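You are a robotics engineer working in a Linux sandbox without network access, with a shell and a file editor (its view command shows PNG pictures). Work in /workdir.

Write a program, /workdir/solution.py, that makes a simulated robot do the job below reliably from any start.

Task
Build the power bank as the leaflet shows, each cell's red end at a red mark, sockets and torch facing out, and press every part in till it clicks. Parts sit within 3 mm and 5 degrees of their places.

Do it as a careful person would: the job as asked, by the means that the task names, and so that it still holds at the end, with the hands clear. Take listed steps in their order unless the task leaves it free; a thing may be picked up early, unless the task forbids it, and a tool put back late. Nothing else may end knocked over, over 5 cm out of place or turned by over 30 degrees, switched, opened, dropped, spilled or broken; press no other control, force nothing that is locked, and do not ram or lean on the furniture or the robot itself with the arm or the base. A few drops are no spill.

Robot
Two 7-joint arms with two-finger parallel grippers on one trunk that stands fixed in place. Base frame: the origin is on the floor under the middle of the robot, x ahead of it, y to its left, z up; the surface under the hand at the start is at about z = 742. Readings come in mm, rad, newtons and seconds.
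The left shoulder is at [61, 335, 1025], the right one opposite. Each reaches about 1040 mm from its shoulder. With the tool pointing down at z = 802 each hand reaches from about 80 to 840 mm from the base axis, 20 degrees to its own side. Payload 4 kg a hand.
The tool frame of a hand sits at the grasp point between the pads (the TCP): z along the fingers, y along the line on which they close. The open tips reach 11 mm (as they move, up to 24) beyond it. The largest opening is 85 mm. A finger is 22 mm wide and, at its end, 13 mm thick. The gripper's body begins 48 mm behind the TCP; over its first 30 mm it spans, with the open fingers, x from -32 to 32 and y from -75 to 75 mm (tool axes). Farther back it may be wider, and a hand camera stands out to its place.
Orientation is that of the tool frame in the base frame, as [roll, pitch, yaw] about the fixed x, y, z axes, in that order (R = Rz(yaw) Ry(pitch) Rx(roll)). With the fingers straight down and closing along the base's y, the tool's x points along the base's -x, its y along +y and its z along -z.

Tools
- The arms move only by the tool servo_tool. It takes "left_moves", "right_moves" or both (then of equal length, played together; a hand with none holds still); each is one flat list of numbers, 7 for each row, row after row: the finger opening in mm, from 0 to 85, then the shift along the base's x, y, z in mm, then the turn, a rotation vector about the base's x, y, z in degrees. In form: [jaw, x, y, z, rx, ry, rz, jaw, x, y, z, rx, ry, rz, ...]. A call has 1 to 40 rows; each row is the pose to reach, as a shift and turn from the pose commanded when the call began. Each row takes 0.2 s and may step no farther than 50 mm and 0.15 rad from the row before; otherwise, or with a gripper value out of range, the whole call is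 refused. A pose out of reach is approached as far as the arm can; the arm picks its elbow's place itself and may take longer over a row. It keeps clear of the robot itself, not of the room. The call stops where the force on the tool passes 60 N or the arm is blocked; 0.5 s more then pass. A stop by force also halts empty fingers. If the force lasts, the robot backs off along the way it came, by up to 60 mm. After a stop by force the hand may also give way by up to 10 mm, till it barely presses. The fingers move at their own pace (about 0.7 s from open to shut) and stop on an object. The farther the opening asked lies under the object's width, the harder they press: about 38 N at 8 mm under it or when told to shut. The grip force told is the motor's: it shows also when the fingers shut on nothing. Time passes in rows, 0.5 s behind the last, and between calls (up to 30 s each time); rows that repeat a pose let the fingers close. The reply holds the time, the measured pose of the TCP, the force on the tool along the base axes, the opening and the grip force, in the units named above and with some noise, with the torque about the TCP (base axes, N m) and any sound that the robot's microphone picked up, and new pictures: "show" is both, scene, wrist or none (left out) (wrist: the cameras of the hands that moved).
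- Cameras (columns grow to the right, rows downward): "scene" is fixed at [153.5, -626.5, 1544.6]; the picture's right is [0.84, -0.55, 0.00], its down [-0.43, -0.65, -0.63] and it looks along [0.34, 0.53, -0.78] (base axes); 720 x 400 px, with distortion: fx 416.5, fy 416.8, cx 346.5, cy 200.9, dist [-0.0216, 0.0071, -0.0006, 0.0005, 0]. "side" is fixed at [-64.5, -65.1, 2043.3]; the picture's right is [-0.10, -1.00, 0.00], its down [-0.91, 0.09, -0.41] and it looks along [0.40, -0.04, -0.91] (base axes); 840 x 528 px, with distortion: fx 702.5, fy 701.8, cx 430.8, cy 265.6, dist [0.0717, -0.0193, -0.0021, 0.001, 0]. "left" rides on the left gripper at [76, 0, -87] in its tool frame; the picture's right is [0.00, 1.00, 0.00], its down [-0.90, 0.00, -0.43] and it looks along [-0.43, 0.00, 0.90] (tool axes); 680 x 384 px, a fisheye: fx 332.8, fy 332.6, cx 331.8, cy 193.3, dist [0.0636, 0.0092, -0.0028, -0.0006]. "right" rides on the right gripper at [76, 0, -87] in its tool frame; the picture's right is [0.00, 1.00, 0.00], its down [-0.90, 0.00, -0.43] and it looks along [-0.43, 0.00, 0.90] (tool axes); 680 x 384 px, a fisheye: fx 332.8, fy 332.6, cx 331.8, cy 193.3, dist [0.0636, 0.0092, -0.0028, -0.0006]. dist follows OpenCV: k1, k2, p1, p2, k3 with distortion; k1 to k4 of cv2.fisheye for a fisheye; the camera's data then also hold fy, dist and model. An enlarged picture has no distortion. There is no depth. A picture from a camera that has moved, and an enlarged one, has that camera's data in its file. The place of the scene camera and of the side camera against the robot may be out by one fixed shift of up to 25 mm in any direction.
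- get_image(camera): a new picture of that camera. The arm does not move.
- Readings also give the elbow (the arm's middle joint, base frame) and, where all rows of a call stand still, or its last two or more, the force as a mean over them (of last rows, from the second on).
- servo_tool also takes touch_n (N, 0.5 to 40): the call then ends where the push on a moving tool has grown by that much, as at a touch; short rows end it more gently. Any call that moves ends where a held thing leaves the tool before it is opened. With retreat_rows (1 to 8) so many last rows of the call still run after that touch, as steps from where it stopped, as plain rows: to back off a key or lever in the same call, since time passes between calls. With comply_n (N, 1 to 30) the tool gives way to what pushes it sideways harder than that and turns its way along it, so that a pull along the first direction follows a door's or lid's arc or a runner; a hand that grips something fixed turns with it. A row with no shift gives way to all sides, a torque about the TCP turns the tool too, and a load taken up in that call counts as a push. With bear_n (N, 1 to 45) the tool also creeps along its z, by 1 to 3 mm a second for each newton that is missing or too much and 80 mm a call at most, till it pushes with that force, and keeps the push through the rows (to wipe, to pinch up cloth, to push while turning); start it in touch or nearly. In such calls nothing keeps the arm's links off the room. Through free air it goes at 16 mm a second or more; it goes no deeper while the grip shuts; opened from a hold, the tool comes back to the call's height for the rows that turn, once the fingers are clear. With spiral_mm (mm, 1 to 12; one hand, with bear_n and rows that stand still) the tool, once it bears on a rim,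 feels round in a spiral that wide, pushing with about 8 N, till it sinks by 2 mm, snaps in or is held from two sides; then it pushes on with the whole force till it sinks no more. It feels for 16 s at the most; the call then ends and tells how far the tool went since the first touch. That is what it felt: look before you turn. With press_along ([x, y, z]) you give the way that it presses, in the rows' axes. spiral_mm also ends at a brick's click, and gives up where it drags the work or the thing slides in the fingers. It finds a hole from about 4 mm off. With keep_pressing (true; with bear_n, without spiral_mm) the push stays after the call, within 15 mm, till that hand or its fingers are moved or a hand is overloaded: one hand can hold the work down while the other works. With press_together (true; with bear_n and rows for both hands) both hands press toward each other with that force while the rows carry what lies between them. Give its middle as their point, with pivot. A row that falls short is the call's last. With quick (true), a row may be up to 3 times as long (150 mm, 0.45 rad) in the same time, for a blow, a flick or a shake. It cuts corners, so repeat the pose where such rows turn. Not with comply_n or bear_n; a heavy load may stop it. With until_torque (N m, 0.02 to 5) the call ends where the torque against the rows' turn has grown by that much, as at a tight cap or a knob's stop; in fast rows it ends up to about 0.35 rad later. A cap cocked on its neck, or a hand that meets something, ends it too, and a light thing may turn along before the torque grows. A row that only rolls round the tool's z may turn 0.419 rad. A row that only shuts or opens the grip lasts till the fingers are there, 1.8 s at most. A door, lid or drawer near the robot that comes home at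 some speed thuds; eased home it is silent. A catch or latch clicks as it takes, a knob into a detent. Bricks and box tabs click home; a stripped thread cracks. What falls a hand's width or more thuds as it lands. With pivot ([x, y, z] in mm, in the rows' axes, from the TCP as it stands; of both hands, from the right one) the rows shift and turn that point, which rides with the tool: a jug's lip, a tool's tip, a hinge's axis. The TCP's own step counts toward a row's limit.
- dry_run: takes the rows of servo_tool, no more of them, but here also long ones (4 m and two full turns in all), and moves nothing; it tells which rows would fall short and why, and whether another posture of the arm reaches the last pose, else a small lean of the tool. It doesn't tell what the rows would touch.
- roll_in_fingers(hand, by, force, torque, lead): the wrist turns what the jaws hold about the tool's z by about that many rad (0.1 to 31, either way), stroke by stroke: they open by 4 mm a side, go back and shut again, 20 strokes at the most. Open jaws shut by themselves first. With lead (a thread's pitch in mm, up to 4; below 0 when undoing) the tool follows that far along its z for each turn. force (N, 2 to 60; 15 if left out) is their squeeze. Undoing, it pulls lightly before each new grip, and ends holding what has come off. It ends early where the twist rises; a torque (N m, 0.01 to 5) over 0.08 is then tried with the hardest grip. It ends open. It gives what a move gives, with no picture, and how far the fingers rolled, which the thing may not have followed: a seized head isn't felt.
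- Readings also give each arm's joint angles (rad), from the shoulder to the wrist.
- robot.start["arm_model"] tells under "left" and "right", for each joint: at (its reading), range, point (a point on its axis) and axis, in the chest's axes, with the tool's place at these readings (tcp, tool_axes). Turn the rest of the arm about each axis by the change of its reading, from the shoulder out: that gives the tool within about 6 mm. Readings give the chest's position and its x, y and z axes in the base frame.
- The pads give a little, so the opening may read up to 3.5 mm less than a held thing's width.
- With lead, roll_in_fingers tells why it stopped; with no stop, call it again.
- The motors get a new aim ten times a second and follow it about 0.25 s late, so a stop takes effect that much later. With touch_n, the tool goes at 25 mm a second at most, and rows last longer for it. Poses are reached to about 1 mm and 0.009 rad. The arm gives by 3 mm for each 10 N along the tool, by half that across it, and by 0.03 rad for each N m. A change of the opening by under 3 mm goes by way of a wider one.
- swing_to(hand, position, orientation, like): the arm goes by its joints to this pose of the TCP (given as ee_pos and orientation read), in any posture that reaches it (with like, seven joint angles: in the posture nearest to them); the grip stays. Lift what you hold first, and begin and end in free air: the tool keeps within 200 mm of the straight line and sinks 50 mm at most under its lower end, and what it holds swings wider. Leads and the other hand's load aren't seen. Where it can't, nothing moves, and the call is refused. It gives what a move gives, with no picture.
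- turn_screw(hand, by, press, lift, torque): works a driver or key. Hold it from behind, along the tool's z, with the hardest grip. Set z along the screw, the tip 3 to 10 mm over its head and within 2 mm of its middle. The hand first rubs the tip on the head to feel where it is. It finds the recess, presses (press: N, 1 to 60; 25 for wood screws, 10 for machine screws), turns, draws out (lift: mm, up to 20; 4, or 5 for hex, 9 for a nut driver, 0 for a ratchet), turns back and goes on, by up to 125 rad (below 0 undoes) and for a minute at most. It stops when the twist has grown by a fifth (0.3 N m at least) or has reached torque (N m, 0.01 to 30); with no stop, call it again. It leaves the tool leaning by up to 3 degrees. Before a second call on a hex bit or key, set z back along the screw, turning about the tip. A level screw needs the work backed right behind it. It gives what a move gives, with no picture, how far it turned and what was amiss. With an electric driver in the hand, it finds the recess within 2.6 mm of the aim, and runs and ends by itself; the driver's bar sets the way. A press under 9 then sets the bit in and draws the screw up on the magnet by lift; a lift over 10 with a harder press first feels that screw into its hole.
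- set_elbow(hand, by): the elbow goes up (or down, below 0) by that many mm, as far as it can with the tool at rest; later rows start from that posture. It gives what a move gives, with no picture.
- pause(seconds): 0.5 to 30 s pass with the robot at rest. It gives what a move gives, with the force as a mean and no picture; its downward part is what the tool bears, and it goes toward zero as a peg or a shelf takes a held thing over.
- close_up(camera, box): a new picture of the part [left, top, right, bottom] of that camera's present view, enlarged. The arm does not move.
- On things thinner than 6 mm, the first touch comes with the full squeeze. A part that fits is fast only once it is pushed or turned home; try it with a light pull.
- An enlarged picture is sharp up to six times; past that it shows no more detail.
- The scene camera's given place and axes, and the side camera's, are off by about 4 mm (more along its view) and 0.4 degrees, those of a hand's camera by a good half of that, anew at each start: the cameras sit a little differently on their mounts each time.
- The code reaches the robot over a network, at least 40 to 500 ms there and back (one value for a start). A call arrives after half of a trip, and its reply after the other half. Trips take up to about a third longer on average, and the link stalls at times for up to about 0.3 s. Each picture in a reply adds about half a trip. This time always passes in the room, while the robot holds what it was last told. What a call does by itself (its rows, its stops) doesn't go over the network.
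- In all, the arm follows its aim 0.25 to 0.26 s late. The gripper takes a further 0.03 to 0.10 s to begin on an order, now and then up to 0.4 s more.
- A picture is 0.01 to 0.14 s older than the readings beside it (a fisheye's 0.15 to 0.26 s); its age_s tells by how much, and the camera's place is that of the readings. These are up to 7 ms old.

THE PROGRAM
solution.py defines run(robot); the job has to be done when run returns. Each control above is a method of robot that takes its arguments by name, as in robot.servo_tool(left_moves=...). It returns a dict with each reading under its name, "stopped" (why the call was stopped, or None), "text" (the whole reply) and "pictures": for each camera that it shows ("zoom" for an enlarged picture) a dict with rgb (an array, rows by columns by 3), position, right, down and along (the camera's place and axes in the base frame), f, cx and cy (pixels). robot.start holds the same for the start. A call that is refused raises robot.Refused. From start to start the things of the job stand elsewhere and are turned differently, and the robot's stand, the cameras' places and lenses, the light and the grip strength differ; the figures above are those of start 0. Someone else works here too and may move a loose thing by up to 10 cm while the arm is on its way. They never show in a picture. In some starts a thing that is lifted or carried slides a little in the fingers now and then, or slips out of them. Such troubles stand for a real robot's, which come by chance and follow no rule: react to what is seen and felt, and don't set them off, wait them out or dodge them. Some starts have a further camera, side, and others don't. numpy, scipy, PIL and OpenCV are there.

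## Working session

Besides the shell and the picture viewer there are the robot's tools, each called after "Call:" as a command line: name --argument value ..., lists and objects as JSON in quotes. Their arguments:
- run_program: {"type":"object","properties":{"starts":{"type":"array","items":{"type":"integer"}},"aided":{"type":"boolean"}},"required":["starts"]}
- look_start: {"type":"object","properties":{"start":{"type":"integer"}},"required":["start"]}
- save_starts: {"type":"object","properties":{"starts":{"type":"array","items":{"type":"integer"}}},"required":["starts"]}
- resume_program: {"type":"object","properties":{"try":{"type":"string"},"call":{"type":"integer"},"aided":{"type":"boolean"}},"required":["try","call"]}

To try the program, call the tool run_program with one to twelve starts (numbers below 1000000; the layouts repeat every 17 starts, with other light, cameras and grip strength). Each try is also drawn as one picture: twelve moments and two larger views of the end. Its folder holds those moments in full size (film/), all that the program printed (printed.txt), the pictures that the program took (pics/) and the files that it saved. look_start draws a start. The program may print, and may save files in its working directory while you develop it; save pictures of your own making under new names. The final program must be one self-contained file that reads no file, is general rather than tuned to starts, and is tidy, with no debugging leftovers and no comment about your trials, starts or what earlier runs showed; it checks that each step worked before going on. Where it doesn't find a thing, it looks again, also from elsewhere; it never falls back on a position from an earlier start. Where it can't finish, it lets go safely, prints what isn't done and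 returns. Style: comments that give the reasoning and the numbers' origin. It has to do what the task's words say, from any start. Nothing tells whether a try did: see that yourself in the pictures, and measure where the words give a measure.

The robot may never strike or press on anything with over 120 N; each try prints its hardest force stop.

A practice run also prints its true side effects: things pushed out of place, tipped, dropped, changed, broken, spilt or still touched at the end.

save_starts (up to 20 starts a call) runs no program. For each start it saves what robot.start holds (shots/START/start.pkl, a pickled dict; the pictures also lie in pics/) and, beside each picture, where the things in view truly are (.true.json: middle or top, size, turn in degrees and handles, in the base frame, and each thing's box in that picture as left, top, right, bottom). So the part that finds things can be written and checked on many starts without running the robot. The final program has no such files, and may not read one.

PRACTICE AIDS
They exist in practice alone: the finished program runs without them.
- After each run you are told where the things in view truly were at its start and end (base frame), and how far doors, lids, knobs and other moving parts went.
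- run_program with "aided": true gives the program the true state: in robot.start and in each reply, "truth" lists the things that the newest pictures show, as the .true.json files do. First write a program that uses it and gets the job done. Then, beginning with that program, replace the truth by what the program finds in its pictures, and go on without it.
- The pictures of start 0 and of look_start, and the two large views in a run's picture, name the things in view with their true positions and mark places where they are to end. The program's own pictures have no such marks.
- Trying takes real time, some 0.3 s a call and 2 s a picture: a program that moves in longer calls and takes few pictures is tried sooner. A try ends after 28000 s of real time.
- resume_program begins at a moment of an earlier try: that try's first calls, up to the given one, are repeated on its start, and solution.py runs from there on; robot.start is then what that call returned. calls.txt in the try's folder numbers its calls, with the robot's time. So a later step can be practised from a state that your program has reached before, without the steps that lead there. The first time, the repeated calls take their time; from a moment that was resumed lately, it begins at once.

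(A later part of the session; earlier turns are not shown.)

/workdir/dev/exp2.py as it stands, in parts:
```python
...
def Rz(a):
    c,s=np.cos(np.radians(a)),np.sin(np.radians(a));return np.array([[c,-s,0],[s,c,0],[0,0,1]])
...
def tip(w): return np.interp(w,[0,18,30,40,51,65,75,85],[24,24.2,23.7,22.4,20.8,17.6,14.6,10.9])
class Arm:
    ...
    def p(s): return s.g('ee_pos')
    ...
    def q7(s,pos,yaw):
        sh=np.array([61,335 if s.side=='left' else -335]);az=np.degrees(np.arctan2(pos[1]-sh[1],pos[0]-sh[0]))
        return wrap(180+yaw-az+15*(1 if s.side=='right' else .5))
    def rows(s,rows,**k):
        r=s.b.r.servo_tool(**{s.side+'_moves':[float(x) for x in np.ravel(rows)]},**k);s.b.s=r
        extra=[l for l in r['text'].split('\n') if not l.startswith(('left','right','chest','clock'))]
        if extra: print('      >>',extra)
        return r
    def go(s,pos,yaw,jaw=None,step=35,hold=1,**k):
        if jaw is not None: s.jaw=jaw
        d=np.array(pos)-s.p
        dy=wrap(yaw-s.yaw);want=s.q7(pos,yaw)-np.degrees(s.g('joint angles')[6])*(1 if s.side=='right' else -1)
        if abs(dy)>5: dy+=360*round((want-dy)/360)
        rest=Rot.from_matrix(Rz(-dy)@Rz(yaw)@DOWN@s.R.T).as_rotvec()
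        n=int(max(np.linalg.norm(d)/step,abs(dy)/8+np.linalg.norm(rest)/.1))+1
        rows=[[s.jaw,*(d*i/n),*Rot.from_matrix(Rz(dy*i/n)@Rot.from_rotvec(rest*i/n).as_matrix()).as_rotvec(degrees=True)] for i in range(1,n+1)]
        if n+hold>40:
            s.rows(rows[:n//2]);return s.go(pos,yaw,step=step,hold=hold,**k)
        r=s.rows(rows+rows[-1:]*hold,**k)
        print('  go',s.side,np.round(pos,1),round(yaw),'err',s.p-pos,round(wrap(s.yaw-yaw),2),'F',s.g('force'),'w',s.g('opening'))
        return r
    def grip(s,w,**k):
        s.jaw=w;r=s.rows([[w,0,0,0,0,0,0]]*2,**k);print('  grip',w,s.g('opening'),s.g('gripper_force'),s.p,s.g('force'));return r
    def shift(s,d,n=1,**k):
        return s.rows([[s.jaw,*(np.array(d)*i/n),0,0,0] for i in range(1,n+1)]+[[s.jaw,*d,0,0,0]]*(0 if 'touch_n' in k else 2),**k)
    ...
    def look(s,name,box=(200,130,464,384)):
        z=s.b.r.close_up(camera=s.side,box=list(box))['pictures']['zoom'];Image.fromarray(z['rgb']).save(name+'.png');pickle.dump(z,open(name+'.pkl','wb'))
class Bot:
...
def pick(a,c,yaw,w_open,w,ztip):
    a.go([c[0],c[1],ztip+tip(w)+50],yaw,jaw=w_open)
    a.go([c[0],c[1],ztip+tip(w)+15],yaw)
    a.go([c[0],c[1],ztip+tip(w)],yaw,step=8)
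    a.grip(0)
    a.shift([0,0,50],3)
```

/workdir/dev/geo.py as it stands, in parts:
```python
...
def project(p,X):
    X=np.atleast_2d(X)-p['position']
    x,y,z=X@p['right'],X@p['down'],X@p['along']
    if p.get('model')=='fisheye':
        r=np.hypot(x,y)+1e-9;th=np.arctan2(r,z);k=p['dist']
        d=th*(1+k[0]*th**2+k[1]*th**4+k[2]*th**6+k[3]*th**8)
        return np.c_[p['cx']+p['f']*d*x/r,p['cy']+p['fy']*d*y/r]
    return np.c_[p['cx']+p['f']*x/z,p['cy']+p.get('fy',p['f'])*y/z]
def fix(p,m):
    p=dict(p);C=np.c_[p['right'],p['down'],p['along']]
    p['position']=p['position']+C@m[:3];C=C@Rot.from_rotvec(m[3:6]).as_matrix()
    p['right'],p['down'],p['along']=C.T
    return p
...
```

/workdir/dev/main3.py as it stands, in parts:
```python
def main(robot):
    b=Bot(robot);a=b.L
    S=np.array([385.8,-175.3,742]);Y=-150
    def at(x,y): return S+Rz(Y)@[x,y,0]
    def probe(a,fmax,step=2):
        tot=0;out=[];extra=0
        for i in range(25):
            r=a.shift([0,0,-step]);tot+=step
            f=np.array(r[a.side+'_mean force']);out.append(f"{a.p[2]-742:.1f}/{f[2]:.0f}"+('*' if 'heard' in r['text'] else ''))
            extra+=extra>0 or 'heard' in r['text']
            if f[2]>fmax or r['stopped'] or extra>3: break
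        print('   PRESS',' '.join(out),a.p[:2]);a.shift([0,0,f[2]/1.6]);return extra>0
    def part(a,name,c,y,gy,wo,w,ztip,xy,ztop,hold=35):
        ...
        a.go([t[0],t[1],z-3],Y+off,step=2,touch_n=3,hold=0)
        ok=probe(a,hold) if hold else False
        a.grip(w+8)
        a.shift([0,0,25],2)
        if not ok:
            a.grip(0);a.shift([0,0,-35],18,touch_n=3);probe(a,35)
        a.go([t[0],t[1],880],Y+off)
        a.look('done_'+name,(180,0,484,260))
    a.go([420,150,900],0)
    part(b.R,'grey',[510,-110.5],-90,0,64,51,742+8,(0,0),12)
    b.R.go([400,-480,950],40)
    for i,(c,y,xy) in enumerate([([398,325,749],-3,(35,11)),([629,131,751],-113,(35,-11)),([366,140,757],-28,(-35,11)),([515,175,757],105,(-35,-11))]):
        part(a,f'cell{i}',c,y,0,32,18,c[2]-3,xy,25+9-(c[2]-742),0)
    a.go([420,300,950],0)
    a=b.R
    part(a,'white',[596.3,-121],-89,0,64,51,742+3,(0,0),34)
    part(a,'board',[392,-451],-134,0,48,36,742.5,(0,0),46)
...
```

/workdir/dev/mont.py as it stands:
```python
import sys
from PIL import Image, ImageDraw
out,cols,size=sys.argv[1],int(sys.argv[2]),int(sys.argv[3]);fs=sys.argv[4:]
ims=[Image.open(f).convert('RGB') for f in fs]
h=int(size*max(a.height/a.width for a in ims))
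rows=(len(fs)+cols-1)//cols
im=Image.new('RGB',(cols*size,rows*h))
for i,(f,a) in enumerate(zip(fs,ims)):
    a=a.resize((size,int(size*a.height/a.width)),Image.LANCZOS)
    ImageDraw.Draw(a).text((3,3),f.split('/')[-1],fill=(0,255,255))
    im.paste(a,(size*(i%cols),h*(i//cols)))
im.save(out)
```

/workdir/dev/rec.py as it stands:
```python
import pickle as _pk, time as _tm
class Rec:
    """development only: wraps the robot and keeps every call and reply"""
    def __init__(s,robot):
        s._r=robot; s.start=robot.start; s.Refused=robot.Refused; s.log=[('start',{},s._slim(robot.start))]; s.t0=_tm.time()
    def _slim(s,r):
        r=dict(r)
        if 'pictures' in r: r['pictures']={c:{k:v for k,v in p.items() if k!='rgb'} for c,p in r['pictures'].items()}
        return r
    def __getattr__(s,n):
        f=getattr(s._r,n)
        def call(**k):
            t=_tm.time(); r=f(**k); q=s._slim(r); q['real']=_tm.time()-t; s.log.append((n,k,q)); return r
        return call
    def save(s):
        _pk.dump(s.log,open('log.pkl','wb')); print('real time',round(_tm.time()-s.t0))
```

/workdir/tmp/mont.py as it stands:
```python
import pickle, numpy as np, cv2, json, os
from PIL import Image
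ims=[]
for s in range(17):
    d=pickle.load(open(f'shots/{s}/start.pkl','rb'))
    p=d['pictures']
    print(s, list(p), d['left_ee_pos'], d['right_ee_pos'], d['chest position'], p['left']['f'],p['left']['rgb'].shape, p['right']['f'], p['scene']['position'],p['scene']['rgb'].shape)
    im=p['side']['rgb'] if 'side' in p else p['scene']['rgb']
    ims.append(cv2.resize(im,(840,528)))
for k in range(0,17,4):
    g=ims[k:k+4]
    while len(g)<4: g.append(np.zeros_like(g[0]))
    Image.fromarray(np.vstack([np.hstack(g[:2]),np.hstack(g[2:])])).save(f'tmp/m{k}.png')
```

Call:
resume_program --try "007_start0" --call 131 --aided true

```text
start 0: the program ran to its end; ended at 545 s after 242 calls; force stops 0; side effects: none; picture: runs/008_start0/film.png
truly, at the start (base frame, mm): blue bottom shell middle [385.0, -175.0, 751.0], turned -150.0 degrees; green cell middle [398.0, 325.0, 749.0], turned -3.0 degrees; green cell middle [467.0, 191.0, 755.0], turned 77.0 degrees; green cell middle [522.0, 180.0, 758.0], turned 148.0 degrees; green cell middle [629.0, 131.0, 751.0], turned -113.0 degrees; grey cell deck middle [510.0, -110.0, 756.0], turned -90.0 degrees; green cell middle [365.0, 139.0, 757.0], turned -28.0 degrees; green cell middle [424.0, 111.0, 755.0], turned -103.0 degrees; green cell middle [473.0, 100.0, 755.0], turned -103.0 degrees; green cell middle [521.0, 89.0, 755.0], turned 77.0 degrees; white board deck middle [596.0, -121.0, 751.0], turned -89.0 degrees; green charger board middle [392.0, -451.0, 747.0], turned -134.0 degrees; black socket block middle [482.0, -447.0, 747.0], turned 51.0 degrees; yellow torch middle [503.0, -214.0, 748.0], turned -10.0 degrees; charge display middle [338.0, -269.0, 747.0], turned -103.0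 degrees; blue top shell middle [494.0, -336.0, 752.0], turned 158.0 degrees
truly, at the end (base frame, mm): blue bottom shell middle [387.0, -174.0, 751.0], turned -150.0 degrees; green cell middle [362.0, -201.0, 776.0], turned -151.0 degrees; green cell middle [413.0, -147.0, 754.0], turned -150.0 degrees; green cell middle [413.0, -147.0, 776.0], turned -150.0 degrees; green cell middle [351.0, -182.0, 776.0], turned -151.0 degrees; grey cell deck middle [387.0, -174.0, 768.0], turned -151.0 degrees; green cell middle [424.0, -166.0, 776.0], turned -150.0 degrees; green cell middle [362.0, -202.0, 754.0], turned -151.0 degrees; green cell middle [351.0, -182.0, 754.0], turned -151.0 degrees; green cell middle [423.0, -167.0, 754.0], turned -150.0 degrees; white board deck middle [387.0, -174.0, 785.0], turned -151.0 degrees; green charger board middle [387.0, -174.0, 795.0], turned -151.0 degrees; black socket block middle [439.0, -145.0, 795.0], turned -151.0 degrees; yellow torch middle [335.0, -204.0, 796.0], turned -153.0 degrees; charge display middle [371.0, -183.0, 800.0], turned -150.0 degrees; blue top shell middle [494.0, -336.0, 752.0], turned 158.0 degrees
9.2 324.5 771.1] [ 0.5  0.4 -0.3]
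  grip 26 26.3 0.0 [ 361.4 -203.5  804.4] [ 0.  -0.8  0.4]
  grip 0 0.0 28.4 [ 361.1 -202.4  828.5] [ 1.   1.  -0.6]
      >> ['heard: snap']
   PRESS 72.7/2 72.3/5 70.0/4 68.2/5* 67.3/6 67.2/9 67.1/11 [ 361.7 -204.9]
PART cell1 180
  grip 0 18.4 37.8 [628.4 130.6 772.7] [-0.1  0.5 -0.1]
  grip 26 26.3 0.4 [ 351.5 -183.6  809.2] [ 0.1 -0.3  1.4]
  grip 0 0.0 28.5 [ 351.5 -183.9  834.9] [ 0.6 -0.1  0.2]
      >> ['heard: snap']
   PRESS 72.7/1 72.4/5 70.7/5 68.2/4* 67.3/5 66.9/7 66.8/11 [ 352.3 -184.1]
PART cell2 180
  grip 0 18.0 38.1 [366.6 139.6 778.3] [ 0.1 -0.2  0.9]
  grip 26 26.5 0.1 [ 420.6 -167.9  805.7] [0.8 0.5 0. ]
  grip 0 0.0 28.3 [ 419.1 -167.8  831. ] [-0.1 -0.7  0.2]
      >> ['heard: snap']
   PRESS 75.6/2 75.3/5 75.2/8 74.9/11 74.7/13 74.6/15 66.9/7* 66.7/10 66.7/13 66.5/16 [ 420.8 -168.6]
PART cell3 0
  grip 0 18.1 37.8 [515.6 175.4 777.9] [0.2 1.  0.4]
  grip 26 25.9 0.1 [ 411.4 -149.   808.8] [0.  1.4 2. ]
  grip 0 0.1 28.1 [ 411.5 -147.9  834.3] [ 0.2 -0.2 -0.9]
      >> ['heard: snap']
   PRESS 72.2/3 71.9/5 69.1/4 68.1/4* 66.9/7 66.8/9 66.6/12 [ 412.1 -150.2]
PART white 0
  grip 0 51.4 37.6 [ 597.4 -121.6  766.7] [-0.5  1.   1.9]
      >> ['heard: snap']
   PRESS 64.6/2 63.9/6 63.0/8 59.1/6* 59.1/10 59.0/15 59.0/19 [ 387.1 -173.2]
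  grip 59 59.2 0.0 [ 385.6 -174.   803.9] [-0.2 -0.3  1.1]
PART board 0
  grip 0 15.9 37.7 [ 392.3 -450.8  769. ] [-0.2  0.   7.6]
      >> ['heard: snap']
   PRESS 74.6/3 73.5/5* 73.4/9 73.4/14 73.3/18 [ 386.  -175.3]
  grip 44 44.0 0.0 [ 385.5 -176.2  816.7] [ 0.2  0.  -0.3]
PART socket 0
  grip 0 30.0 37.8 [ 481.6 -446.6  770.7] [ 0.3 -0.2  0.4]
      >> ['heard: snap']
      >> ['heard: pop']
   PRESS 76.0/4* 75.3/6 75.3/9 75.2/13* [ 437.1 -146.3]
      >> ['heard: pop']
  grip 38 38.2 0.1 [ 436.9 -146.1  819.3] [ 0.   0.8 -0.1]
PART torch 180
  grip 0 23.9 37.5 [ 502.6 -214.4  771.2] [0.1 0.1 1.2]
      >> ['heard: snap']
   PRESS 75.6/4* 75.4/9 75.4/15 75.3/22 [ 333.6 -205. ]
      >> ['heard: pop']
  grip 32 32.0 0.1 [ 332.4 -204.4  825. ] [ 0.5 -0.2 -0.3]
PART display 0
  grip 0 21.3 37.7 [ 338.8 -268.1  768.5] [-0.2  0.4 -0.2]
      >> ['heard: snap', "stopped in row 9 (right hand): the force on the tool changed by as much as was asked; the commanded pose now lies on the row's line, as far along as the tool got"]
      >> ['heard: pop']
   PRESS 78.2/5* 78.1/7 77.8/12 77.6/16 [ 372.2 -182.4]
  grip 29 29.0 0.0 [ 371.3 -182.7  823.1] [-0.7 -0.3 -0.6]
real time 271
```

```bash
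cd /workdir; head -12 runs/008_start0/printed.txt; cat > tmp/a.py <<'E'
import pickle,numpy as np,sys
np.set_printoptions(precision=1,suppress=True,linewidth=160)
L=pickle.load(open('runs/008_start0/log.pkl','rb'))
idx=[i for i,(n,k,r) in enumerate(L) if 'pop' in r['text']]
print(idx, [k for k in L[idx[0]][2]])
for i in sorted({j for i in idx for j in range(i-4,i+2)}):
    n,k,r=L[i]
    if 'right_moves' in k: print(i,np.array(k['right_moves'][-7:-3]),r['right_ee_pos'],r['right_force'],r['right_moment'],r['right_opening'],r.get('heard'))
for t in L[-1][2]['truth']: print(t)
E
python3 tmp/a.py; cd runs/008_start0; python3 ../../dev/mont.py ../../tmp/a.png 4 450 over_grey.png over_white.png over_board.png done_board.png over_socket.png done_socket.png over_torch.png done_torch.png over_display.png done_display.png over_cell2.png done_cell3.png
```

```text
PART grey 0
  grip 0 51.2 37.4 [ 510.3 -111.   771.4] [-0.7 -0.8 -0.3]
      >> ['heard: snap']
   PRESS 45.9/4 43.0/-0 41.7/4* 41.6/8 41.6/12 41.5/20 [ 385.9 -173.8]
  grip 59 59.1 0.1 [ 385.8 -173.9  788.8] [ 0.5 -0.2 -0.9]
PART cell0 180
  grip 0 18.5 37.4 [399.2 324.5 771.1] [ 0.5  0.4 -0.3]
  grip 26 26.3 0.0 [ 361.4 -203.5  804.4] [ 0.  -0.8  0.4]
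  grip 0 0.0 28.4 [ 361.1 -202.4  828.5] [ 1.   1.  -0.6]
      >> ['heard: snap']
   PRESS 72.7/2 72.3/5 70.0/4 68.2/5* 67.3/6 67.2/9 67.1/11 [ 361.7 -204.9]
PART cell1 180
[195, 196, 217, 234] ['stopped', 'text', 'clock', 'left_ee_pos', 'left_orientation', 'left_force', 'left_mean force', 'left_moment', 'left_opening', 'left_gripper_force', 'left_joint angles', 'left_elbow', 'right_ee_pos', 'right_orientation', 'right_force', 'right_mean force', 'right_moment', 'right_opening', 'right_gripper_force', 'right_joint angles', 'right_elbow', "right joints allow a turn about the tool's z of", 'chest position', 'chest axes', 'heard', 'truth', 'pictures', 'real']
191 [  0.   -0.2   1.3 -14.9] [436.8, -146.2, 818.6] [-0.1, -0.8, 0.7] [-0.04, 0.0, 0.02] 30.0 None
192 [ 0.  0.  0. -2.] [436.7, -146.2, 818.0] [-0.9, -1.2, 3.3] [-0.02, 0.04, 0.0] 30.0 snap
193 [ 0.  0.  0. -2.] [436.7, -146.6, 817.3] [-1.6, -0.4, 6.6] [-0.05, 0.09, 0.0] 30.0 None
194 [ 0.  0.  0. -2.] [436.9, -146.5, 817.3] [-1.9, -2.3, 10.5] [-0.06, 0.19, 0.0] 30.0 None
195 [ 0.  0.  0. -2.] [437.1, -146.3, 817.2] [-2.2, -1.2, 12.6] [-0.03, 0.18, 0.0] 30.0 pop
196 [0.  0.  0.  8.1] [437.1, -146.4, 819.1] [0.4, -1.0, -0.2] [0.03, -0.01, -0.06] 30.0 pop
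197 [38.  0.  0.  0.] [436.9, -146.1, 819.3] [0.0, 0.8, -0.1] [0.03, 0.01, -0.02] 38.2 None
213 [ 0.  0.  0. -2.] [333.5, -205.4, 817.6] [-0.5, -1.2, 3.5] [-0.03, -0.02, 0.0] 23.9 snap
214 [ 0.  0.  0. -2.] [333.4, -205.3, 817.4] [0.2, -1.0, 9.9] [-0.11, -0.01, -0.03] 23.9 None
215 [ 0.  0.  0. -2.] [333.5, -205.3, 817.4] [-0.9, -0.8, 15.0] [-0.14, -0.03, 0.0] 23.9 None
216 [ 0.  0.  0. -2.] [333.6, -205.0, 817.3] [-2.1, -3.6, 22.3] [-0.2, 0.0, -0.07] 23.9 None
217 [ 0.   0.   0.  13.5] [332.4, -204.4, 825.0] [-0.4, 0.0, 0.0] [0.0, 0.0, -0.01] 23.9 pop
218 [32.  0.  0.  0.] [332.4, -204.4, 825.0] [0.5, -0.2, -0.3] [0.02, 0.0, 0.0] 32.0 None
230 [  0.    0.9   0.6 -15.3] [370.5, -184.5, 843.3] [0.3, 0.6, -0.5] [-0.01, 0.0, -0.02] 21.3 None
231 [  0.   -0.3   0.2 -10.2] [369.9, -185.1, 834.3] [-0.2, 0.0, -0.9] [-0.02, -0.04, 0.02] 21.3 None
233 [  0.    0.3   0.8 -16.2] [371.0, -183.4, 820.2] [-0.6, 0.0, -0.3] [0.0, 0.09, 0.0] 21.3 snap
234 [ 0.  0.  0. -2.] [371.7, -182.7, 820.2] [-2.3, -0.7, 4.2] [-0.02, 0.12, 0.01] 21.3 pop
235 [ 0.  0.  0. -2.] [371.9, -182.7, 820.1] [-2.4, -1.3, 7.2] [-0.06, 0.18, 0.03] 21.3 None
{'name': 'blue bottom shell', 'centre': [387.0, -174.0, 751.0], 'size': [148.0, 51.0, 18.0], 'yaw': -150.0, 'tilt': 0, 'foot_top_z': [742.0, 760.0]}
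{'name': 'green cell', 'centre': [362.0, -201.0, 776.0], 'size': [65.0, 18.0, 18.0], 'yaw': -151.0, 'tilt': 161, 'foot_top_z': [765.0, 788.0]}
{'name': 'green cell', 'centre': [413.0, -147.0, 754.0], 'size': [65.0, 18.0, 18.0], 'yaw': -150.0, 'tilt': 68, 'foot_top_z': [742.0, 766.0]}
{'name': 'green cell', 'centre': [413.0, -147.0, 776.0], 'size': [65.0, 18.0, 18.0], 'yaw': -150.0, 'tilt': 48, 'foot_top_z': [763.0, 789.0]}
{'name': 'green cell', 'centre': [351.0, -182.0, 776.0], 'size': [65.0, 18.0, 18.0], 'yaw': -151.0, 'tilt': 14, 'foot_top_z': [765.0, 787.0]}
{'name': 'grey cell deck', 'centre': [387.0, -174.0, 768.0], 'size': [148.0, 51.0, 28.0], 'yaw': -151.0, 'tilt': 0, 'foot_top_z': [754.0, 782.0]}
{'name': 'green cell', 'centre': [424.0, -166.0, 776.0], 'size': [65.0, 18.0, 18.0], 'yaw': -150.0, 'tilt': 0, 'foot_top_z': [767.0, 785.0]}
{'name': 'green cell', 'centre': [362.0, -202.0, 754.0], 'size': [65.0, 18.0, 18.0], 'yaw': -151.0, 'tilt': 22, 'foot_top_z': [742.0, 766.0]}
{'name': 'green cell', 'centre': [351.0, -182.0, 754.0], 'size': [65.0, 18.0, 18.0], 'yaw': -151.0, 'tilt': 22, 'foot_top_z': [742.0, 766.0]}
{'name': 'green cell', 'centre': [423.0, -167.0, 754.0], 'size': [65.0, 18.0, 18.0], 'yaw': -150.0, 'tilt': 22, 'foot_top_z': [742.0, 766.0]}
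{'name': 'white board deck', 'centre': [387.0, -174.0, 785.0], 'size': [148.0, 51.0, 18.0], 'yaw': -151.0, 'tilt': 0, 'foot_top_z': [776.0, 795.0]}
{'name': 'green charger board', 'centre': [387.0, -174.0, 795.0], 'size': [76.0, 36.0, 11.0], 'yaw': -151.0, 'tilt': 0, 'foot_top_z': [790.0, 801.0]}
{'name': 'black socket block', 'centre': [439.0, -145.0, 795.0], 'size': [18.0, 30.0, 11.0], 'yaw': -151.0, 'tilt': 0, 'foot_top_z': [790.0, 801.0]}
{'name': 'yellow torch', 'centre': [335.0, -204.0, 796.0], 'size': [16.0, 24.0, 12.0], 'yaw': -153.0, 'tilt': 0, 'foot_top_z': [790.0, 802.0]}
{'name': 'charge display', 'centre': [371.0, -183.0, 800.0], 'size': [32.0, 21.0, 10.0], 'yaw': -150.0, 'tilt': 0, 'foot_top_z': [795.0, 805.0]}
{'name': 'blue top shell', 'centre': [494.0, -336.0, 752.0], 'size': [148.0, 51.0, 20.0], 'yaw': 158.0, 'tilt': 0, 'foot_top_z': [742.0, 762.0]}
```

View /workdir/tmp/a.png

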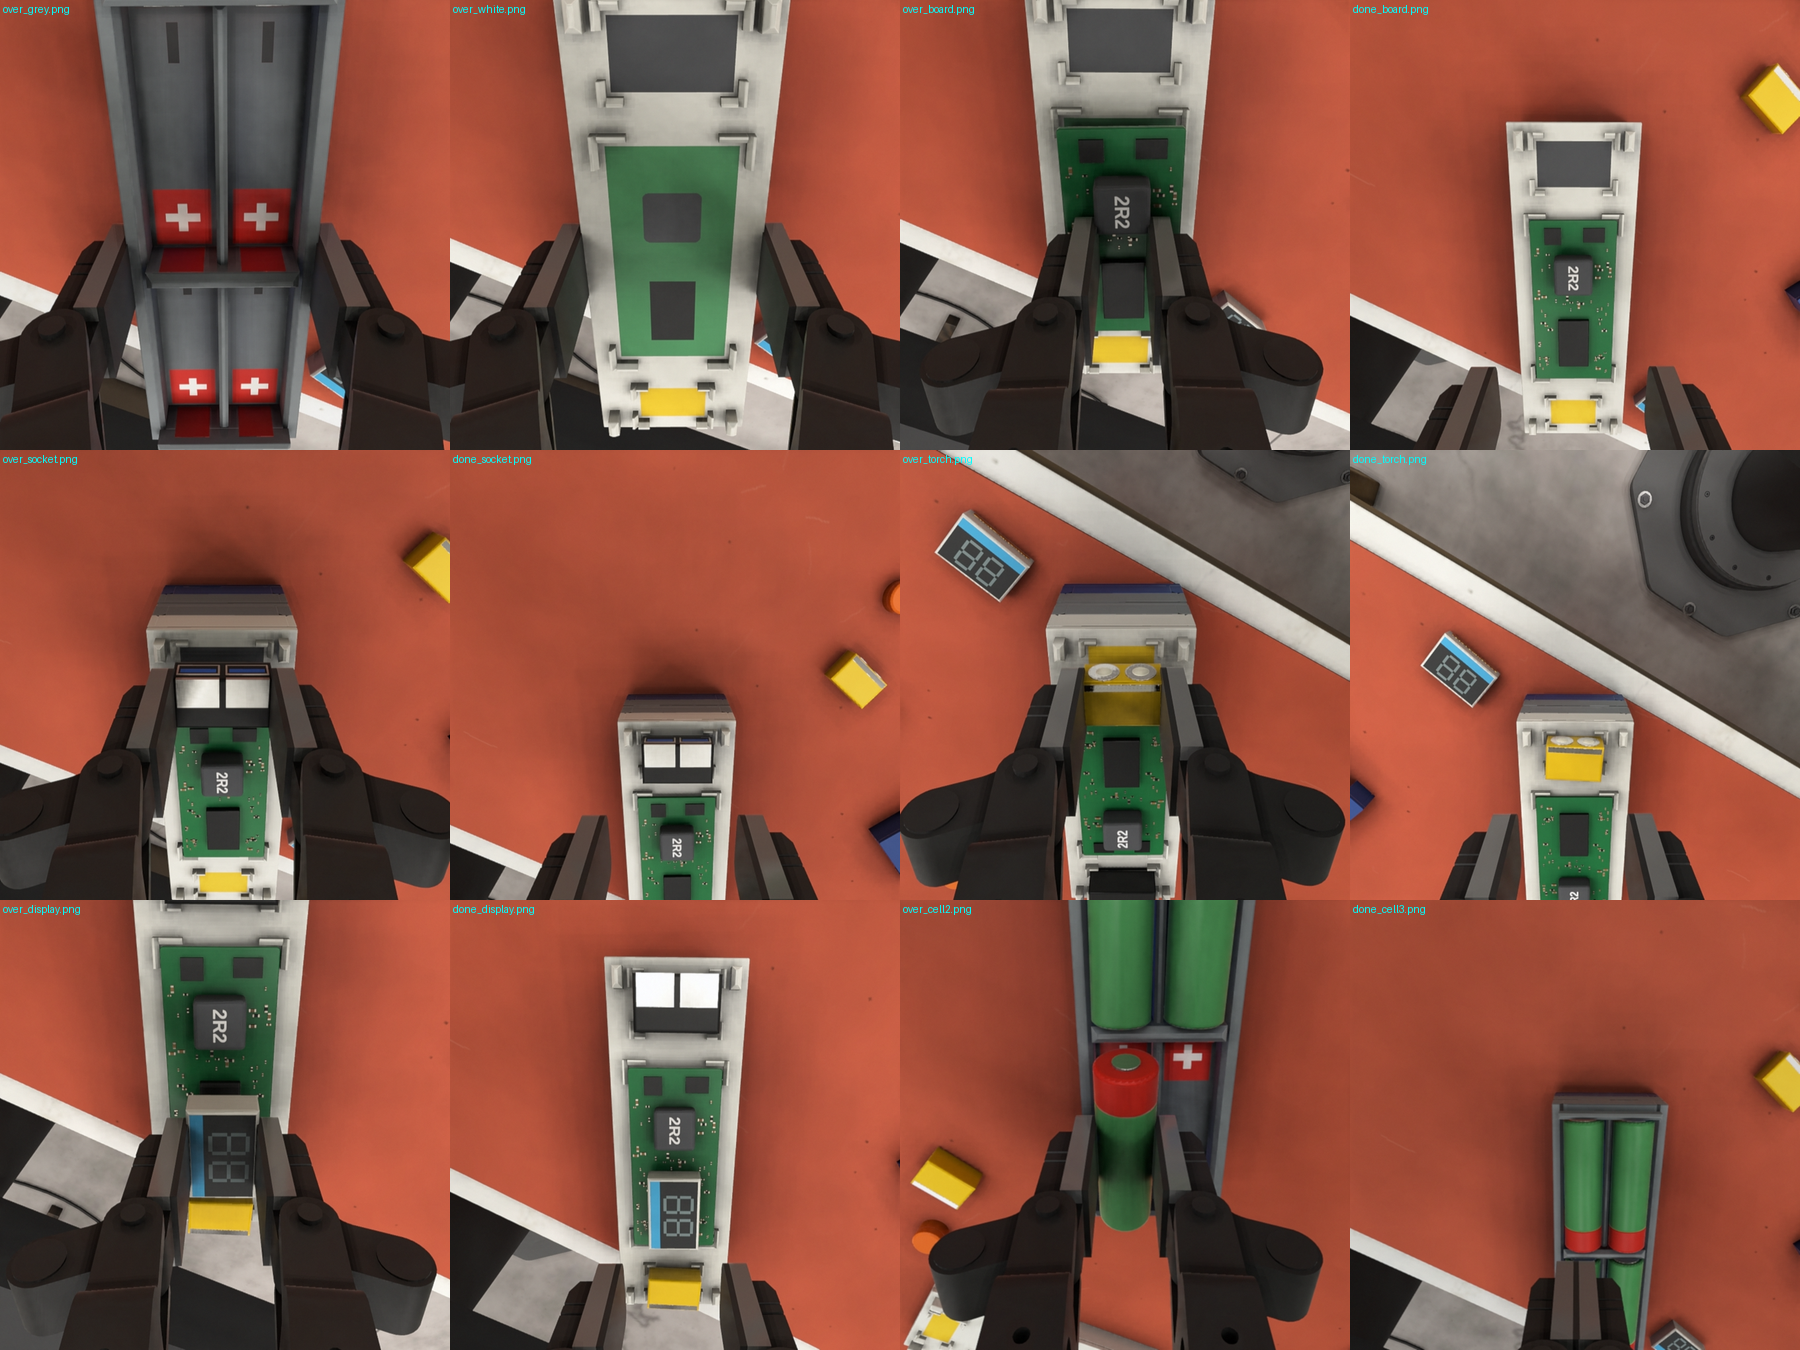

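```bash
cd /workdir; tail -1 runs/008_start0/calls.txt; cat > tmp/a.py <<'E'
import sys;sys.path.insert(0,'dev')
from geo import *
m=np.load('tmp/m0.npy')
P=[fix(pickle.load(open(f'runs/004_start0/button{i}.pkl','rb')),m) for i in range(3)]
uv=np.array([(371,277),(837-560,1483-1120),(1476-1120,1370-1120)])*680/560
from scipy.optimize import least_squares
r=least_squares(lambda X:np.concatenate([project(p,X)[0]-u for p,u in zip(P,uv)]),[543,-217,752.]);print(r.x,r.fun)
print(188*680/560/P[0]['f']*((r.x-P[0]['position'])@P[0]['along']))
E
python3 tmp/a.py
```

```text
373 544.9 s close_up
[ 544.38 -208.89  749.12] [-1.46  0.32 -4.73  3.72 -3.37 -4.41]
14.835692158753268
```

```bash
cd /workdir; python3 - <<'E'
s=open('dev/main3.py').read()
i=s.index("    a.go([420,150,900],0)")
head=s[:i].replace("[385.8,-175.3,742]);Y=-150","[387,-174,742]);Y=-150.7").replace("extra>3","extra>1").replace("a.shift([0,0,f[2]/1.6])","a.shift([0,0,f[2]/4])").replace("step=2):","step=1.2):")
open('dev/main4.py','w').write(head+'''
    a=b.R
    for name,x,z in [('socket',-59,59),('torch',60,60),('display',18,63),('board',-16,59)]:
        t=at(x,0);print(name)
        a.go([t[0],t[1],742+z+24+25],Y,jaw=0);a.go([t[0],t[1],742+z+24+8],Y)
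        a.shift([0,0,-12],6,touch_n=2);probe(a,15);a.shift([0,0,30],2)
    a.look('all',(180,0,484,260))
    part(a,'top',[494,-336],158,0,64,51,742+5,(0,0),48)
    part(a,'button',[544.4,-208.9],30,0,26,14,742+3,(-27,0),64)
    a.look('end',(180,0,484,260))
''')
E
cat dev/rec.py dev/exp2.py dev/main4.py > solution.py; sed -i "s/        print('  go'/        0 and print('  go'/; s/if extra: print/if extra and 'changed by' not in extra[0]: print/" solution.py
```

```text
(no output)
```

Call:
resume_program --try "008_start0" --call 373 --aided true

```text
start 0: the program ran to its end; ended at 729 s after 143 calls; force stops 0; side effects: none; picture: runs/009_start0/film.png
truly, at the start (base frame, mm): blue bottom shell middle [385.0, -175.0, 751.0], turned -150.0 degrees; green cell middle [398.0, 325.0, 749.0], turned -3.0 degrees; green cell middle [467.0, 191.0, 755.0], turned 77.0 degrees; green cell middle [522.0, 180.0, 758.0], turned 148.0 degrees; green cell middle [629.0, 131.0, 751.0], turned -113.0 degrees; grey cell deck middle [510.0, -110.0, 756.0], turned -90.0 degrees; green cell middle [365.0, 139.0, 757.0], turned -28.0 degrees; green cell middle [424.0, 111.0, 755.0], turned -103.0 degrees; green cell middle [473.0, 100.0, 755.0], turned -103.0 degrees; green cell middle [521.0, 89.0, 755.0], turned 77.0 degrees; white board deck middle [596.0, -121.0, 751.0], turned -89.0 degrees; green charger board middle [392.0, -451.0, 747.0], turned -134.0 degrees; black socket block middle [482.0, -447.0, 747.0], turned 51.0 degrees; yellow torch middle [503.0, -214.0, 748.0], turned -10.0 degrees; charge display middle [338.0, -269.0, 747.0], turned -103.0 degrees; blue top shell middle [494.0, -336.0, 752.0], turned 158.0 degrees
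truly, at the end (base frame, mm): blue bottom shell middle [396.0, -180.0, 751.0], turned -150.0 degrees; green cell middle [371.0, -207.0, 776.0], turned -151.0 degrees; green cell middle [421.0, -152.0, 754.0], turned -149.0 degrees; green cell middle [421.0, -152.0, 776.0], turned -151.0 degrees; green cell middle [360.0, -188.0, 776.0], turned -151.0 degrees; grey cell deck middle [396.0, -180.0, 768.0], turned -150.0 degrees; green cell middle [433.0, -171.0, 776.0], turned -149.0 degrees; green cell middle [371.0, -207.0, 754.0], turned -150.0 degrees; green cell middle [360.0, -188.0, 754.0], turned -150.0 degrees; green cell middle [433.0, -172.0, 754.0], turned -149.0 degrees; white board deck middle [396.0, -180.0, 786.0], turned -150.0 degrees; green charger board middle [396.0, -180.0, 794.0], turned -149.0 degrees; black socket block middle [482.0, -446.0, 747.0], turned 51.0 degrees; yellow torch middle [344.0, -208.0, 797.0], turned -144.0 degrees; charge display middle [342.0, -269.0, 747.0], turned -103.0 degrees; blue top shell middle [392.0, -173.0, 800.0], turned -151.0 degrees
socket
      >> ['heard: pop']
   PRESS 77.5/0 76.4/-0 75.4/-0 73.4/0 73.1/2 72.9/4 72.6/6 72.5/7 72.4/9 72.2/11 72.0/13 71.6/15* [ 438.4 -144.4]
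torch
   PRESS 85.3/2 84.9/5 84.8/6 84.7/8 84.4/14 84.2/16 [ 333.8 -203.6]
display
   PRESS 82.8/-0 81.7/0 80.5/-0 78.8/0 77.2/-0 76.2/-0 75.4/0 75.2/2 75.1/6 74.7/10 74.7/13 74.6/15 [ 372.4 -181.5]
board
   PRESS 81.5/3 81.5/4 81.4/7 81.3/12 81.3/14 81.2/16 [ 401.7 -166.8]
PART top 0
  grip 0 50.9 37.7 [ 494.  -335.2  768.9] [-0.1  0.3 -1.4]
   PRESS 79.1/3 78.8/5 78.3/7 77.7/6 77.3/8 77.2/12 77.1/14 77.1/17 77.0/21 76.9/24 76.8/26 76.8/28 76.7/31 76.7/33 76.5/34 76.1/37 [ 391.5 -172.7]
  grip 59 59.0 0.2 [ 390.9 -173.4  818.9] [-0.1 -0.2  0.5]
  grip 0 0.2 28.0 [ 387.3 -175.2  835.4] [-0.2  0.  -0.1]
   PRESS 89.8/2 89.5/7 89.5/8 89.4/10 89.2/14 89.2/14 89.1/16 88.9/21 88.5/22 88.4/22 88.3/24 87.9/26 87.2/28 87.1/31 87.1/33 87.0/35 [ 391.9 -171.1]
PART button 0
  grip 0 14.5 38.0 [ 546.3 -208.7  769.9] [-0.8 -0.1  0.1]
      >> ['heard: snap, snap']
   PRESS 95.5/1 95.0/3 94.9/5 94.6/7 94.5/9 94.3/11 94.2/13 94.1/15 94.0/17 93.7/19 91.6/19 91.9/20 90.5/19 89.9/21 89.9/24* 89.9/26 [ 414.7 -157.6]
  grip 22 21.8 0.0 [ 414.5 -158.1  832.7] [0.7 0.3 0.5]
real time 192
```

```bash
cd /workdir/runs/009_start0;  python3 ../../dev/mont.py ../../tmp/a.png 3 500 all.png over_top.png done_top.png over_button.png done_button.png film/11*.png
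```

```text
(no output)
```

View /workdir/tmp/a.png

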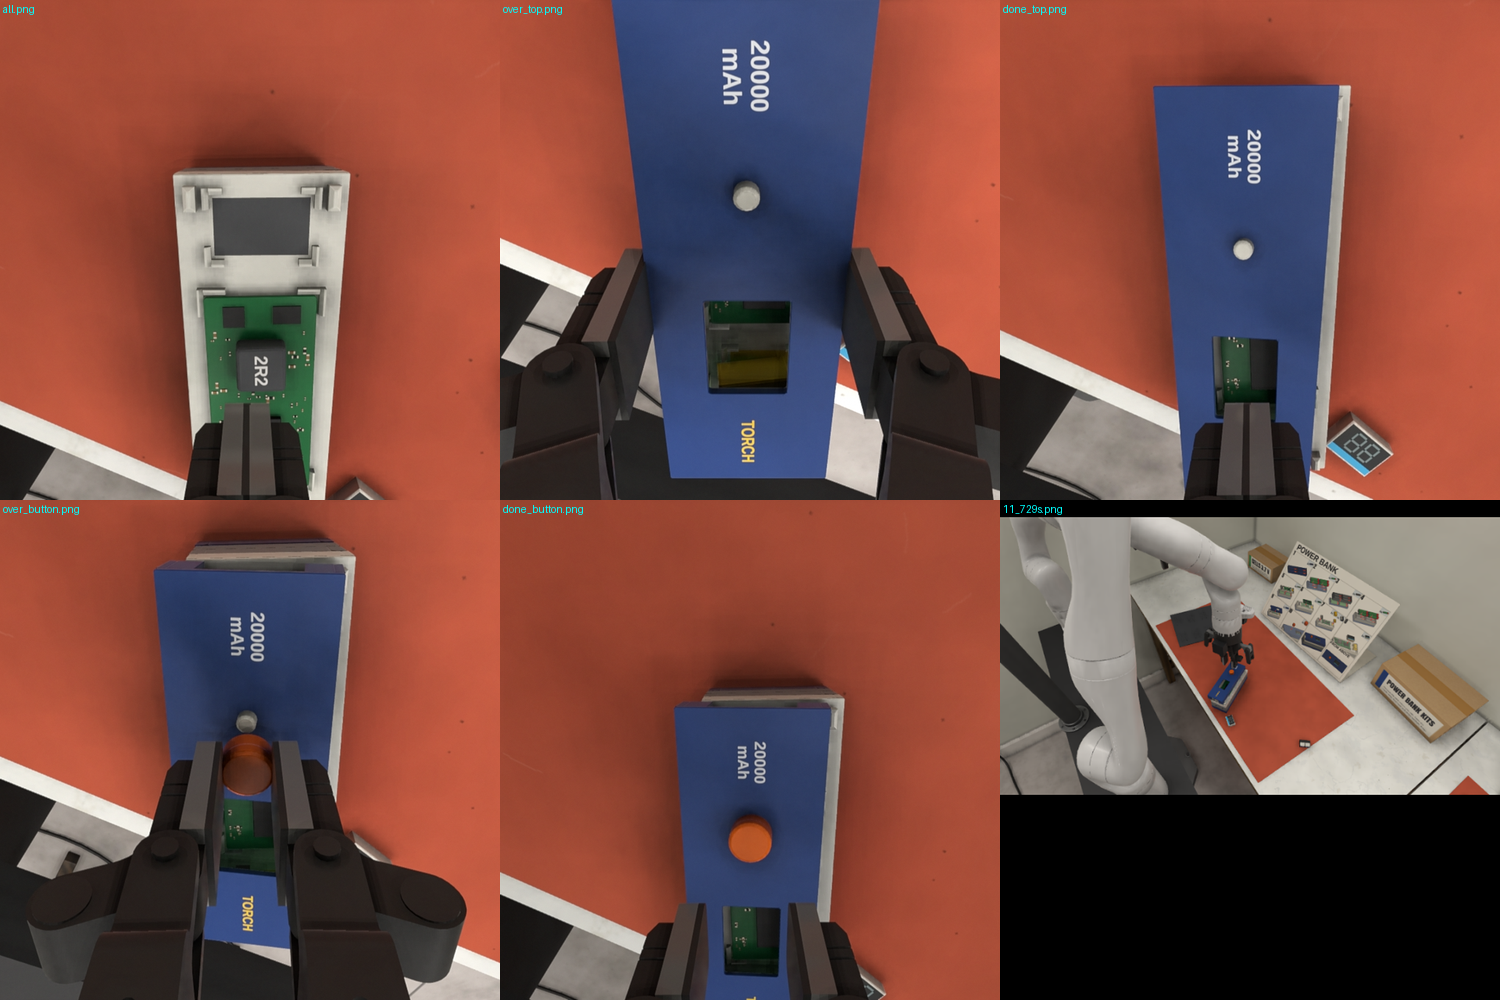

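```bash
cd /workdir; cat > dev/main5.py <<'E'
def main(robot):
    b=Bot(robot);a=b.R
    b.L.go([420,330,1000],0)
    S=np.array([510,-110.5,742]);Y=-89.8
    def at(x,y): return S+Rz(Y)@[x,y,0]
    def probe(a,fmax,step=1,stop=True):
        out=[];h=''
        for i in range(30):
            r=a.shift([0,0,-step])
            f=np.array(r[a.side+'_mean force']);out.append(f"{a.p[2]-742:.1f}/{f[2]:.1f}"+r.get('heard',''))
            h+=r.get('heard','')
            if f[2]>fmax or r['stopped'] or (stop and h): break
        print('   PRESS',' '.join(out),a.p[:2],f[:2]);return h,f[2]
    def tr(n): print([(t['name'],t['centre'],t['yaw'],t['foot_top_z']) for t in b.s['truth'] if n in t['name']])
    def press(x,z,fmax,stop=True,y=0):
        t=at(x,y);print('press at',x,y)
        a.go([t[0],t[1],742+z+24+15],Y+180,jaw=0);a.go([t[0],t[1],742+z+24+6],Y+180)
        a.shift([0,0,-12],8,touch_n=1.5);h,f=probe(a,fmax,1 if fmax<12 else 1.5,stop);a.shift([0,0,f/2+15],3);return h
    def part(a,name,c,y,gy,wo,w,ztip,xy,ztop,hold=35):
        t=at(*xy)
        off=gy+min((0,180),key=lambda o:max(abs(a.q7(c,y+o+gy)),abs(a.q7(t,Y+o+gy))))
        print('PART',name,off)
        a.go([c[0],c[1],830],y+off,jaw=wo)
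        if name=='board':
            a.go([c[0],c[1],775],y+off);a.go([c[0],c[1],770],y+off);a.shift([0,0,-12],8,touch_n=2);a.grip(0);a.look('g_board',(230,130,434,334));a.shift([0,0,50],3)
        else: pick(a,c,y+off,wo,w,ztip)
        a.go([t[0],t[1],840],Y+off)
        z=742+ztop+tip(w)+ztip-742
        a.go([t[0],t[1],z+20],Y+off);a.go([t[0],t[1],z+10],Y+off)
        a.go([t[0],t[1],z-3],Y+off,step=1.5,touch_n=1.5,hold=0);print('touch at',a.p[2]-z)
        if hold: probe(a,hold)
        a.grip(w+8)
        a.shift([0,0,25],2)
        a.look('done_'+name,(180,60,484,320))
    part(a,'white',[596.3,-121],-89,0,64,51,742+3,(0,0),22,20)
    press(0,36,20,False)
    for x in (-30,-44,44,-59):
        if 'pop' in press(x,38,25): break
    press(0,36,20,False)
    part(a,'board',[392,-451],-134,0,44,36,742,(0,0),36,0)
    press(-16,47,10)
    part(a,'socket',[482,-447],51,0,42,30,749,(-59,0),36,0)
    press(-59,47,10)
    part(a,'torch',[503,-214],-10,0,34,24,749,(60,0),36,0)
    press(60,48,10)
    part(a,'display',[338,-269],-103,0,33,21,745,(18,0),41,0)
    press(18,51,10)
    press(18,51,25,False)
    press(60,48,25,False)
    press(-59,47,25,False)
    a.shift([0,0,50],3);a.look('all',(180,0,484,260))
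    part(a,'top',[494,-336],158,0,64,51,742+5,(0,0),36,25)
    part(a,'button',[546,-208.9],30,0,26,14,742+3,(-27,0),52,15)
E
cat dev/rec.py dev/exp2.py dev/main5.py > solution.py; sed -i "s/        print('  go'/        0 and print('  go'/; s/if extra: print('      >>',extra)/if 'heard' in r: print('   >>',r['heard'])/" solution.py
```

```text
(no output)
```

Call:
run_program --starts '[0]' --aided true

```text
start 0: the program ran to its end; ended at 407 s after 275 calls; force stops 0; side effects: none; picture: runs/010_start0/film.png
truly, at the start (base frame, mm): blue bottom shell middle [385.0, -175.0, 751.0], turned -150.0 degrees; green cell middle [398.0, 325.0, 749.0], turned -3.0 degrees; green cell middle [467.0, 191.0, 755.0], turned 77.0 degrees; green cell middle [522.0, 180.0, 758.0], turned 148.0 degrees; green cell middle [629.0, 131.0, 751.0], turned -113.0 degrees; grey cell deck middle [510.0, -110.0, 756.0], turned -90.0 degrees; green cell middle [365.0, 139.0, 757.0], turned -28.0 degrees; green cell middle [424.0, 111.0, 755.0], turned -103.0 degrees; green cell middle [473.0, 100.0, 755.0], turned -103.0 degrees; green cell middle [521.0, 89.0, 755.0], turned 77.0 degrees; white board deck middle [596.0, -121.0, 751.0], turned -89.0 degrees; green charger board middle [392.0, -451.0, 747.0], turned -134.0 degrees; black socket block middle [482.0, -447.0, 747.0], turned 51.0 degrees; yellow torch middle [503.0, -214.0, 748.0], turned -10.0 degrees; charge display middle [338.0, -269.0, 747.0], turned -103.0 degrees; blue top shell middle [494.0, -336.0, 752.0], turned 158.0 degrees
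truly, at the end (base frame, mm): blue bottom shell middle [385.0, -175.0, 751.0], turned -150.0 degrees; green cell middle [398.0, 325.0, 749.0], turned -3.0 degrees; green cell middle [467.0, 191.0, 755.0], turned 77.0 degrees; green cell middle [522.0, 180.0, 758.0], turned 148.0 degrees; green cell middle [629.0, 131.0, 751.0], turned -113.0 degrees; grey cell deck middle [514.0, -112.0, 756.0], turned -90.0 degrees; green cell middle [365.0, 139.0, 757.0], turned -28.0 degrees; green cell middle [424.0, 111.0, 755.0], turned -103.0 degrees; green cell middle [473.0, 100.0, 755.0], turned -103.0 degrees; green cell middle [521.0, 89.0, 755.0], turned 77.0 degrees; white board deck middle [514.0, -112.0, 773.0], turned -90.0 degrees; green charger board middle [515.0, -115.0, 783.0], turned -89.0 degrees; black socket block middle [514.0, -53.0, 782.0], turned -91.0 degrees; yellow torch middle [514.0, -172.0, 782.0], turned -88.0 degrees; charge display middle [514.0, -129.0, 788.0], turned -91.0 degrees; blue top shell middle [514.0, -112.0, 786.0], turned -90.0 degrees
2.0 60.4/5.9 60.2/8.8 60.0/12.2 59.7/13.7 59.7/16.6 59.4/20.5 59.2/22.5 59.0/23.7 58.7/28.0 [ 511.4 -153.1] [-5.31 -2.01]
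press at -59 0
   PRESS 60.4/3.0 60.2/5.0 59.9/7.3 59.6/8.6 59.3/11.1 58.8/12.8 58.3/15.5 58.2/18.6 58.1/20.2 58.1/22.2 58.0/23.6 58.0/25.2 [509.4 -52. ] [-4.44 -2.66]
press at 0 0
   PRESS 58.3/2.4 58.2/6.2 58.1/8.3 58.1/10.6 58.0/14.1 57.9/17.3 57.9/19.3 57.9/21.2 [ 510.3 -109.5] [-4.15 -1.94]
PART board 0
  grip 0 35.8 37.9 [ 393.6 -450.6  765.3] [0.1 0.3 2.3]
touch at 1.67999999999995
  grip 44 44.3 0.1 [ 511.7 -109.9  802.6] [-1.3  0.3  0.5]
press at -16 0
   PRESS 70.4/3.4 70.4/3.9 70.3/7.3 70.3/10.0 70.3/9.8 70.3/11.3 [510.1 -93.3] [-1.03 -0.09]
PART socket 0
  grip 0 30.1 37.7 [ 482.2 -446.2  773. ] [0.3 0.1 2.2]
touch at 0.5
  grip 38 38.0 0.1 [510.6 -51.5 809.5] [ 0.4  0.4 -0.2]
press at -59 0
   >> snap
   PRESS 69.4/0.7 69.3/2.1 69.3/4.5 69.3/4.6 69.2/5.5 69.2/7.7 69.2/9.8 69.2/11.3 [509.2 -50.4] [-2.85 -1.56]
PART torch 180
  grip 0 24.0 37.8 [ 503.7 -212.2  768.7] [1.2 2.1 3.3]
touch at -2.9500000000000455
  grip 32 32.1 0.1 [ 510.1 -171.   805.9] [0.  0.6 0.2]
press at 60 0
   >> snap
   PRESS 71.3/2.3 70.4/3.0snap [ 510. -170.] [-0.16 -0.1 ]
PART display 0
  grip 0 21.3 37.3 [ 338.3 -269.   770.3] [0.7 0.1 0.1]
touch at 1.9249999999999545
  grip 29 28.9 0.0 [ 510.2 -128.   812. ] [ 0.5 -0.8 -0.6]
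press at 18 0
   PRESS 75.7/0.8 75.5/1.9 75.3/4.3 75.2/6.1 75.1/7.7 75.0/9.2 74.7/11.3 [ 511.6 -127.6] [-0.92  0.36]
press at 18 0
   PRESS 75.4/2.2 75.1/6.0 75.1/8.1 75.0/9.6 74.8/11.6 74.7/14.7 74.7/16.5 74.4/19.9 74.4/21.4 74.1/23.2 74.0/26.5 [ 514.2 -126.8] [-0.18  0.4 ]
press at 60 0
   >> pop
   PRESS 70.4/3.7 70.3/5.7 70.3/8.4 70.3/10.2 70.1/13.7pop 70.1/17.7 70.0/19.7 69.9/23.2 69.9/25.3 [ 511.5 -169.7] [-4.96 -1.89]
press at -59 0
   PRESS 69.2/2.3 69.2/6.6 69.2/8.3 69.1/9.6 69.1/13.3 69.0/17.0 69.0/18.7 69.0/22.6 69.0/23.5 68.9/25.3 [510.9 -48.7] [-4.96 -3.03]
PART top 0
  grip 0 51.0 37.1 [ 493.3 -335.7  768.5] [-0.3  0.5 -0.2]
   >> snap
touch at 4.100000000000023
   >> snap
   PRESS 65.6/0.9 65.2/1.9 64.4/3.8 64.2/5.3 60.9/2.7snap [ 510.1 -110.1] [ 0.48 -0.39]
  grip 59 58.9 0.0 [ 510.1 -110.1  802.9] [ 0.5  1.  -0.5]
PART button 180
   >> pop
  grip 0 0.0 30.8 [ 551.7 -200.   786.6] [-1.3  7.  27.6]
touch at -1.1555555555555657
   PRESS 77.8/2.0 77.7/4.2 77.6/6.3 77.5/8.2 77.5/10.0 77.5/11.6 77.5/13.3 77.3/14.9 77.3/16.9 [511.  -83.6] [-3.44 -1.05]
  grip 22 22.1 0.0 [510.7 -83.8 819.7] [0.5 0.  0.7]
real time 304
```

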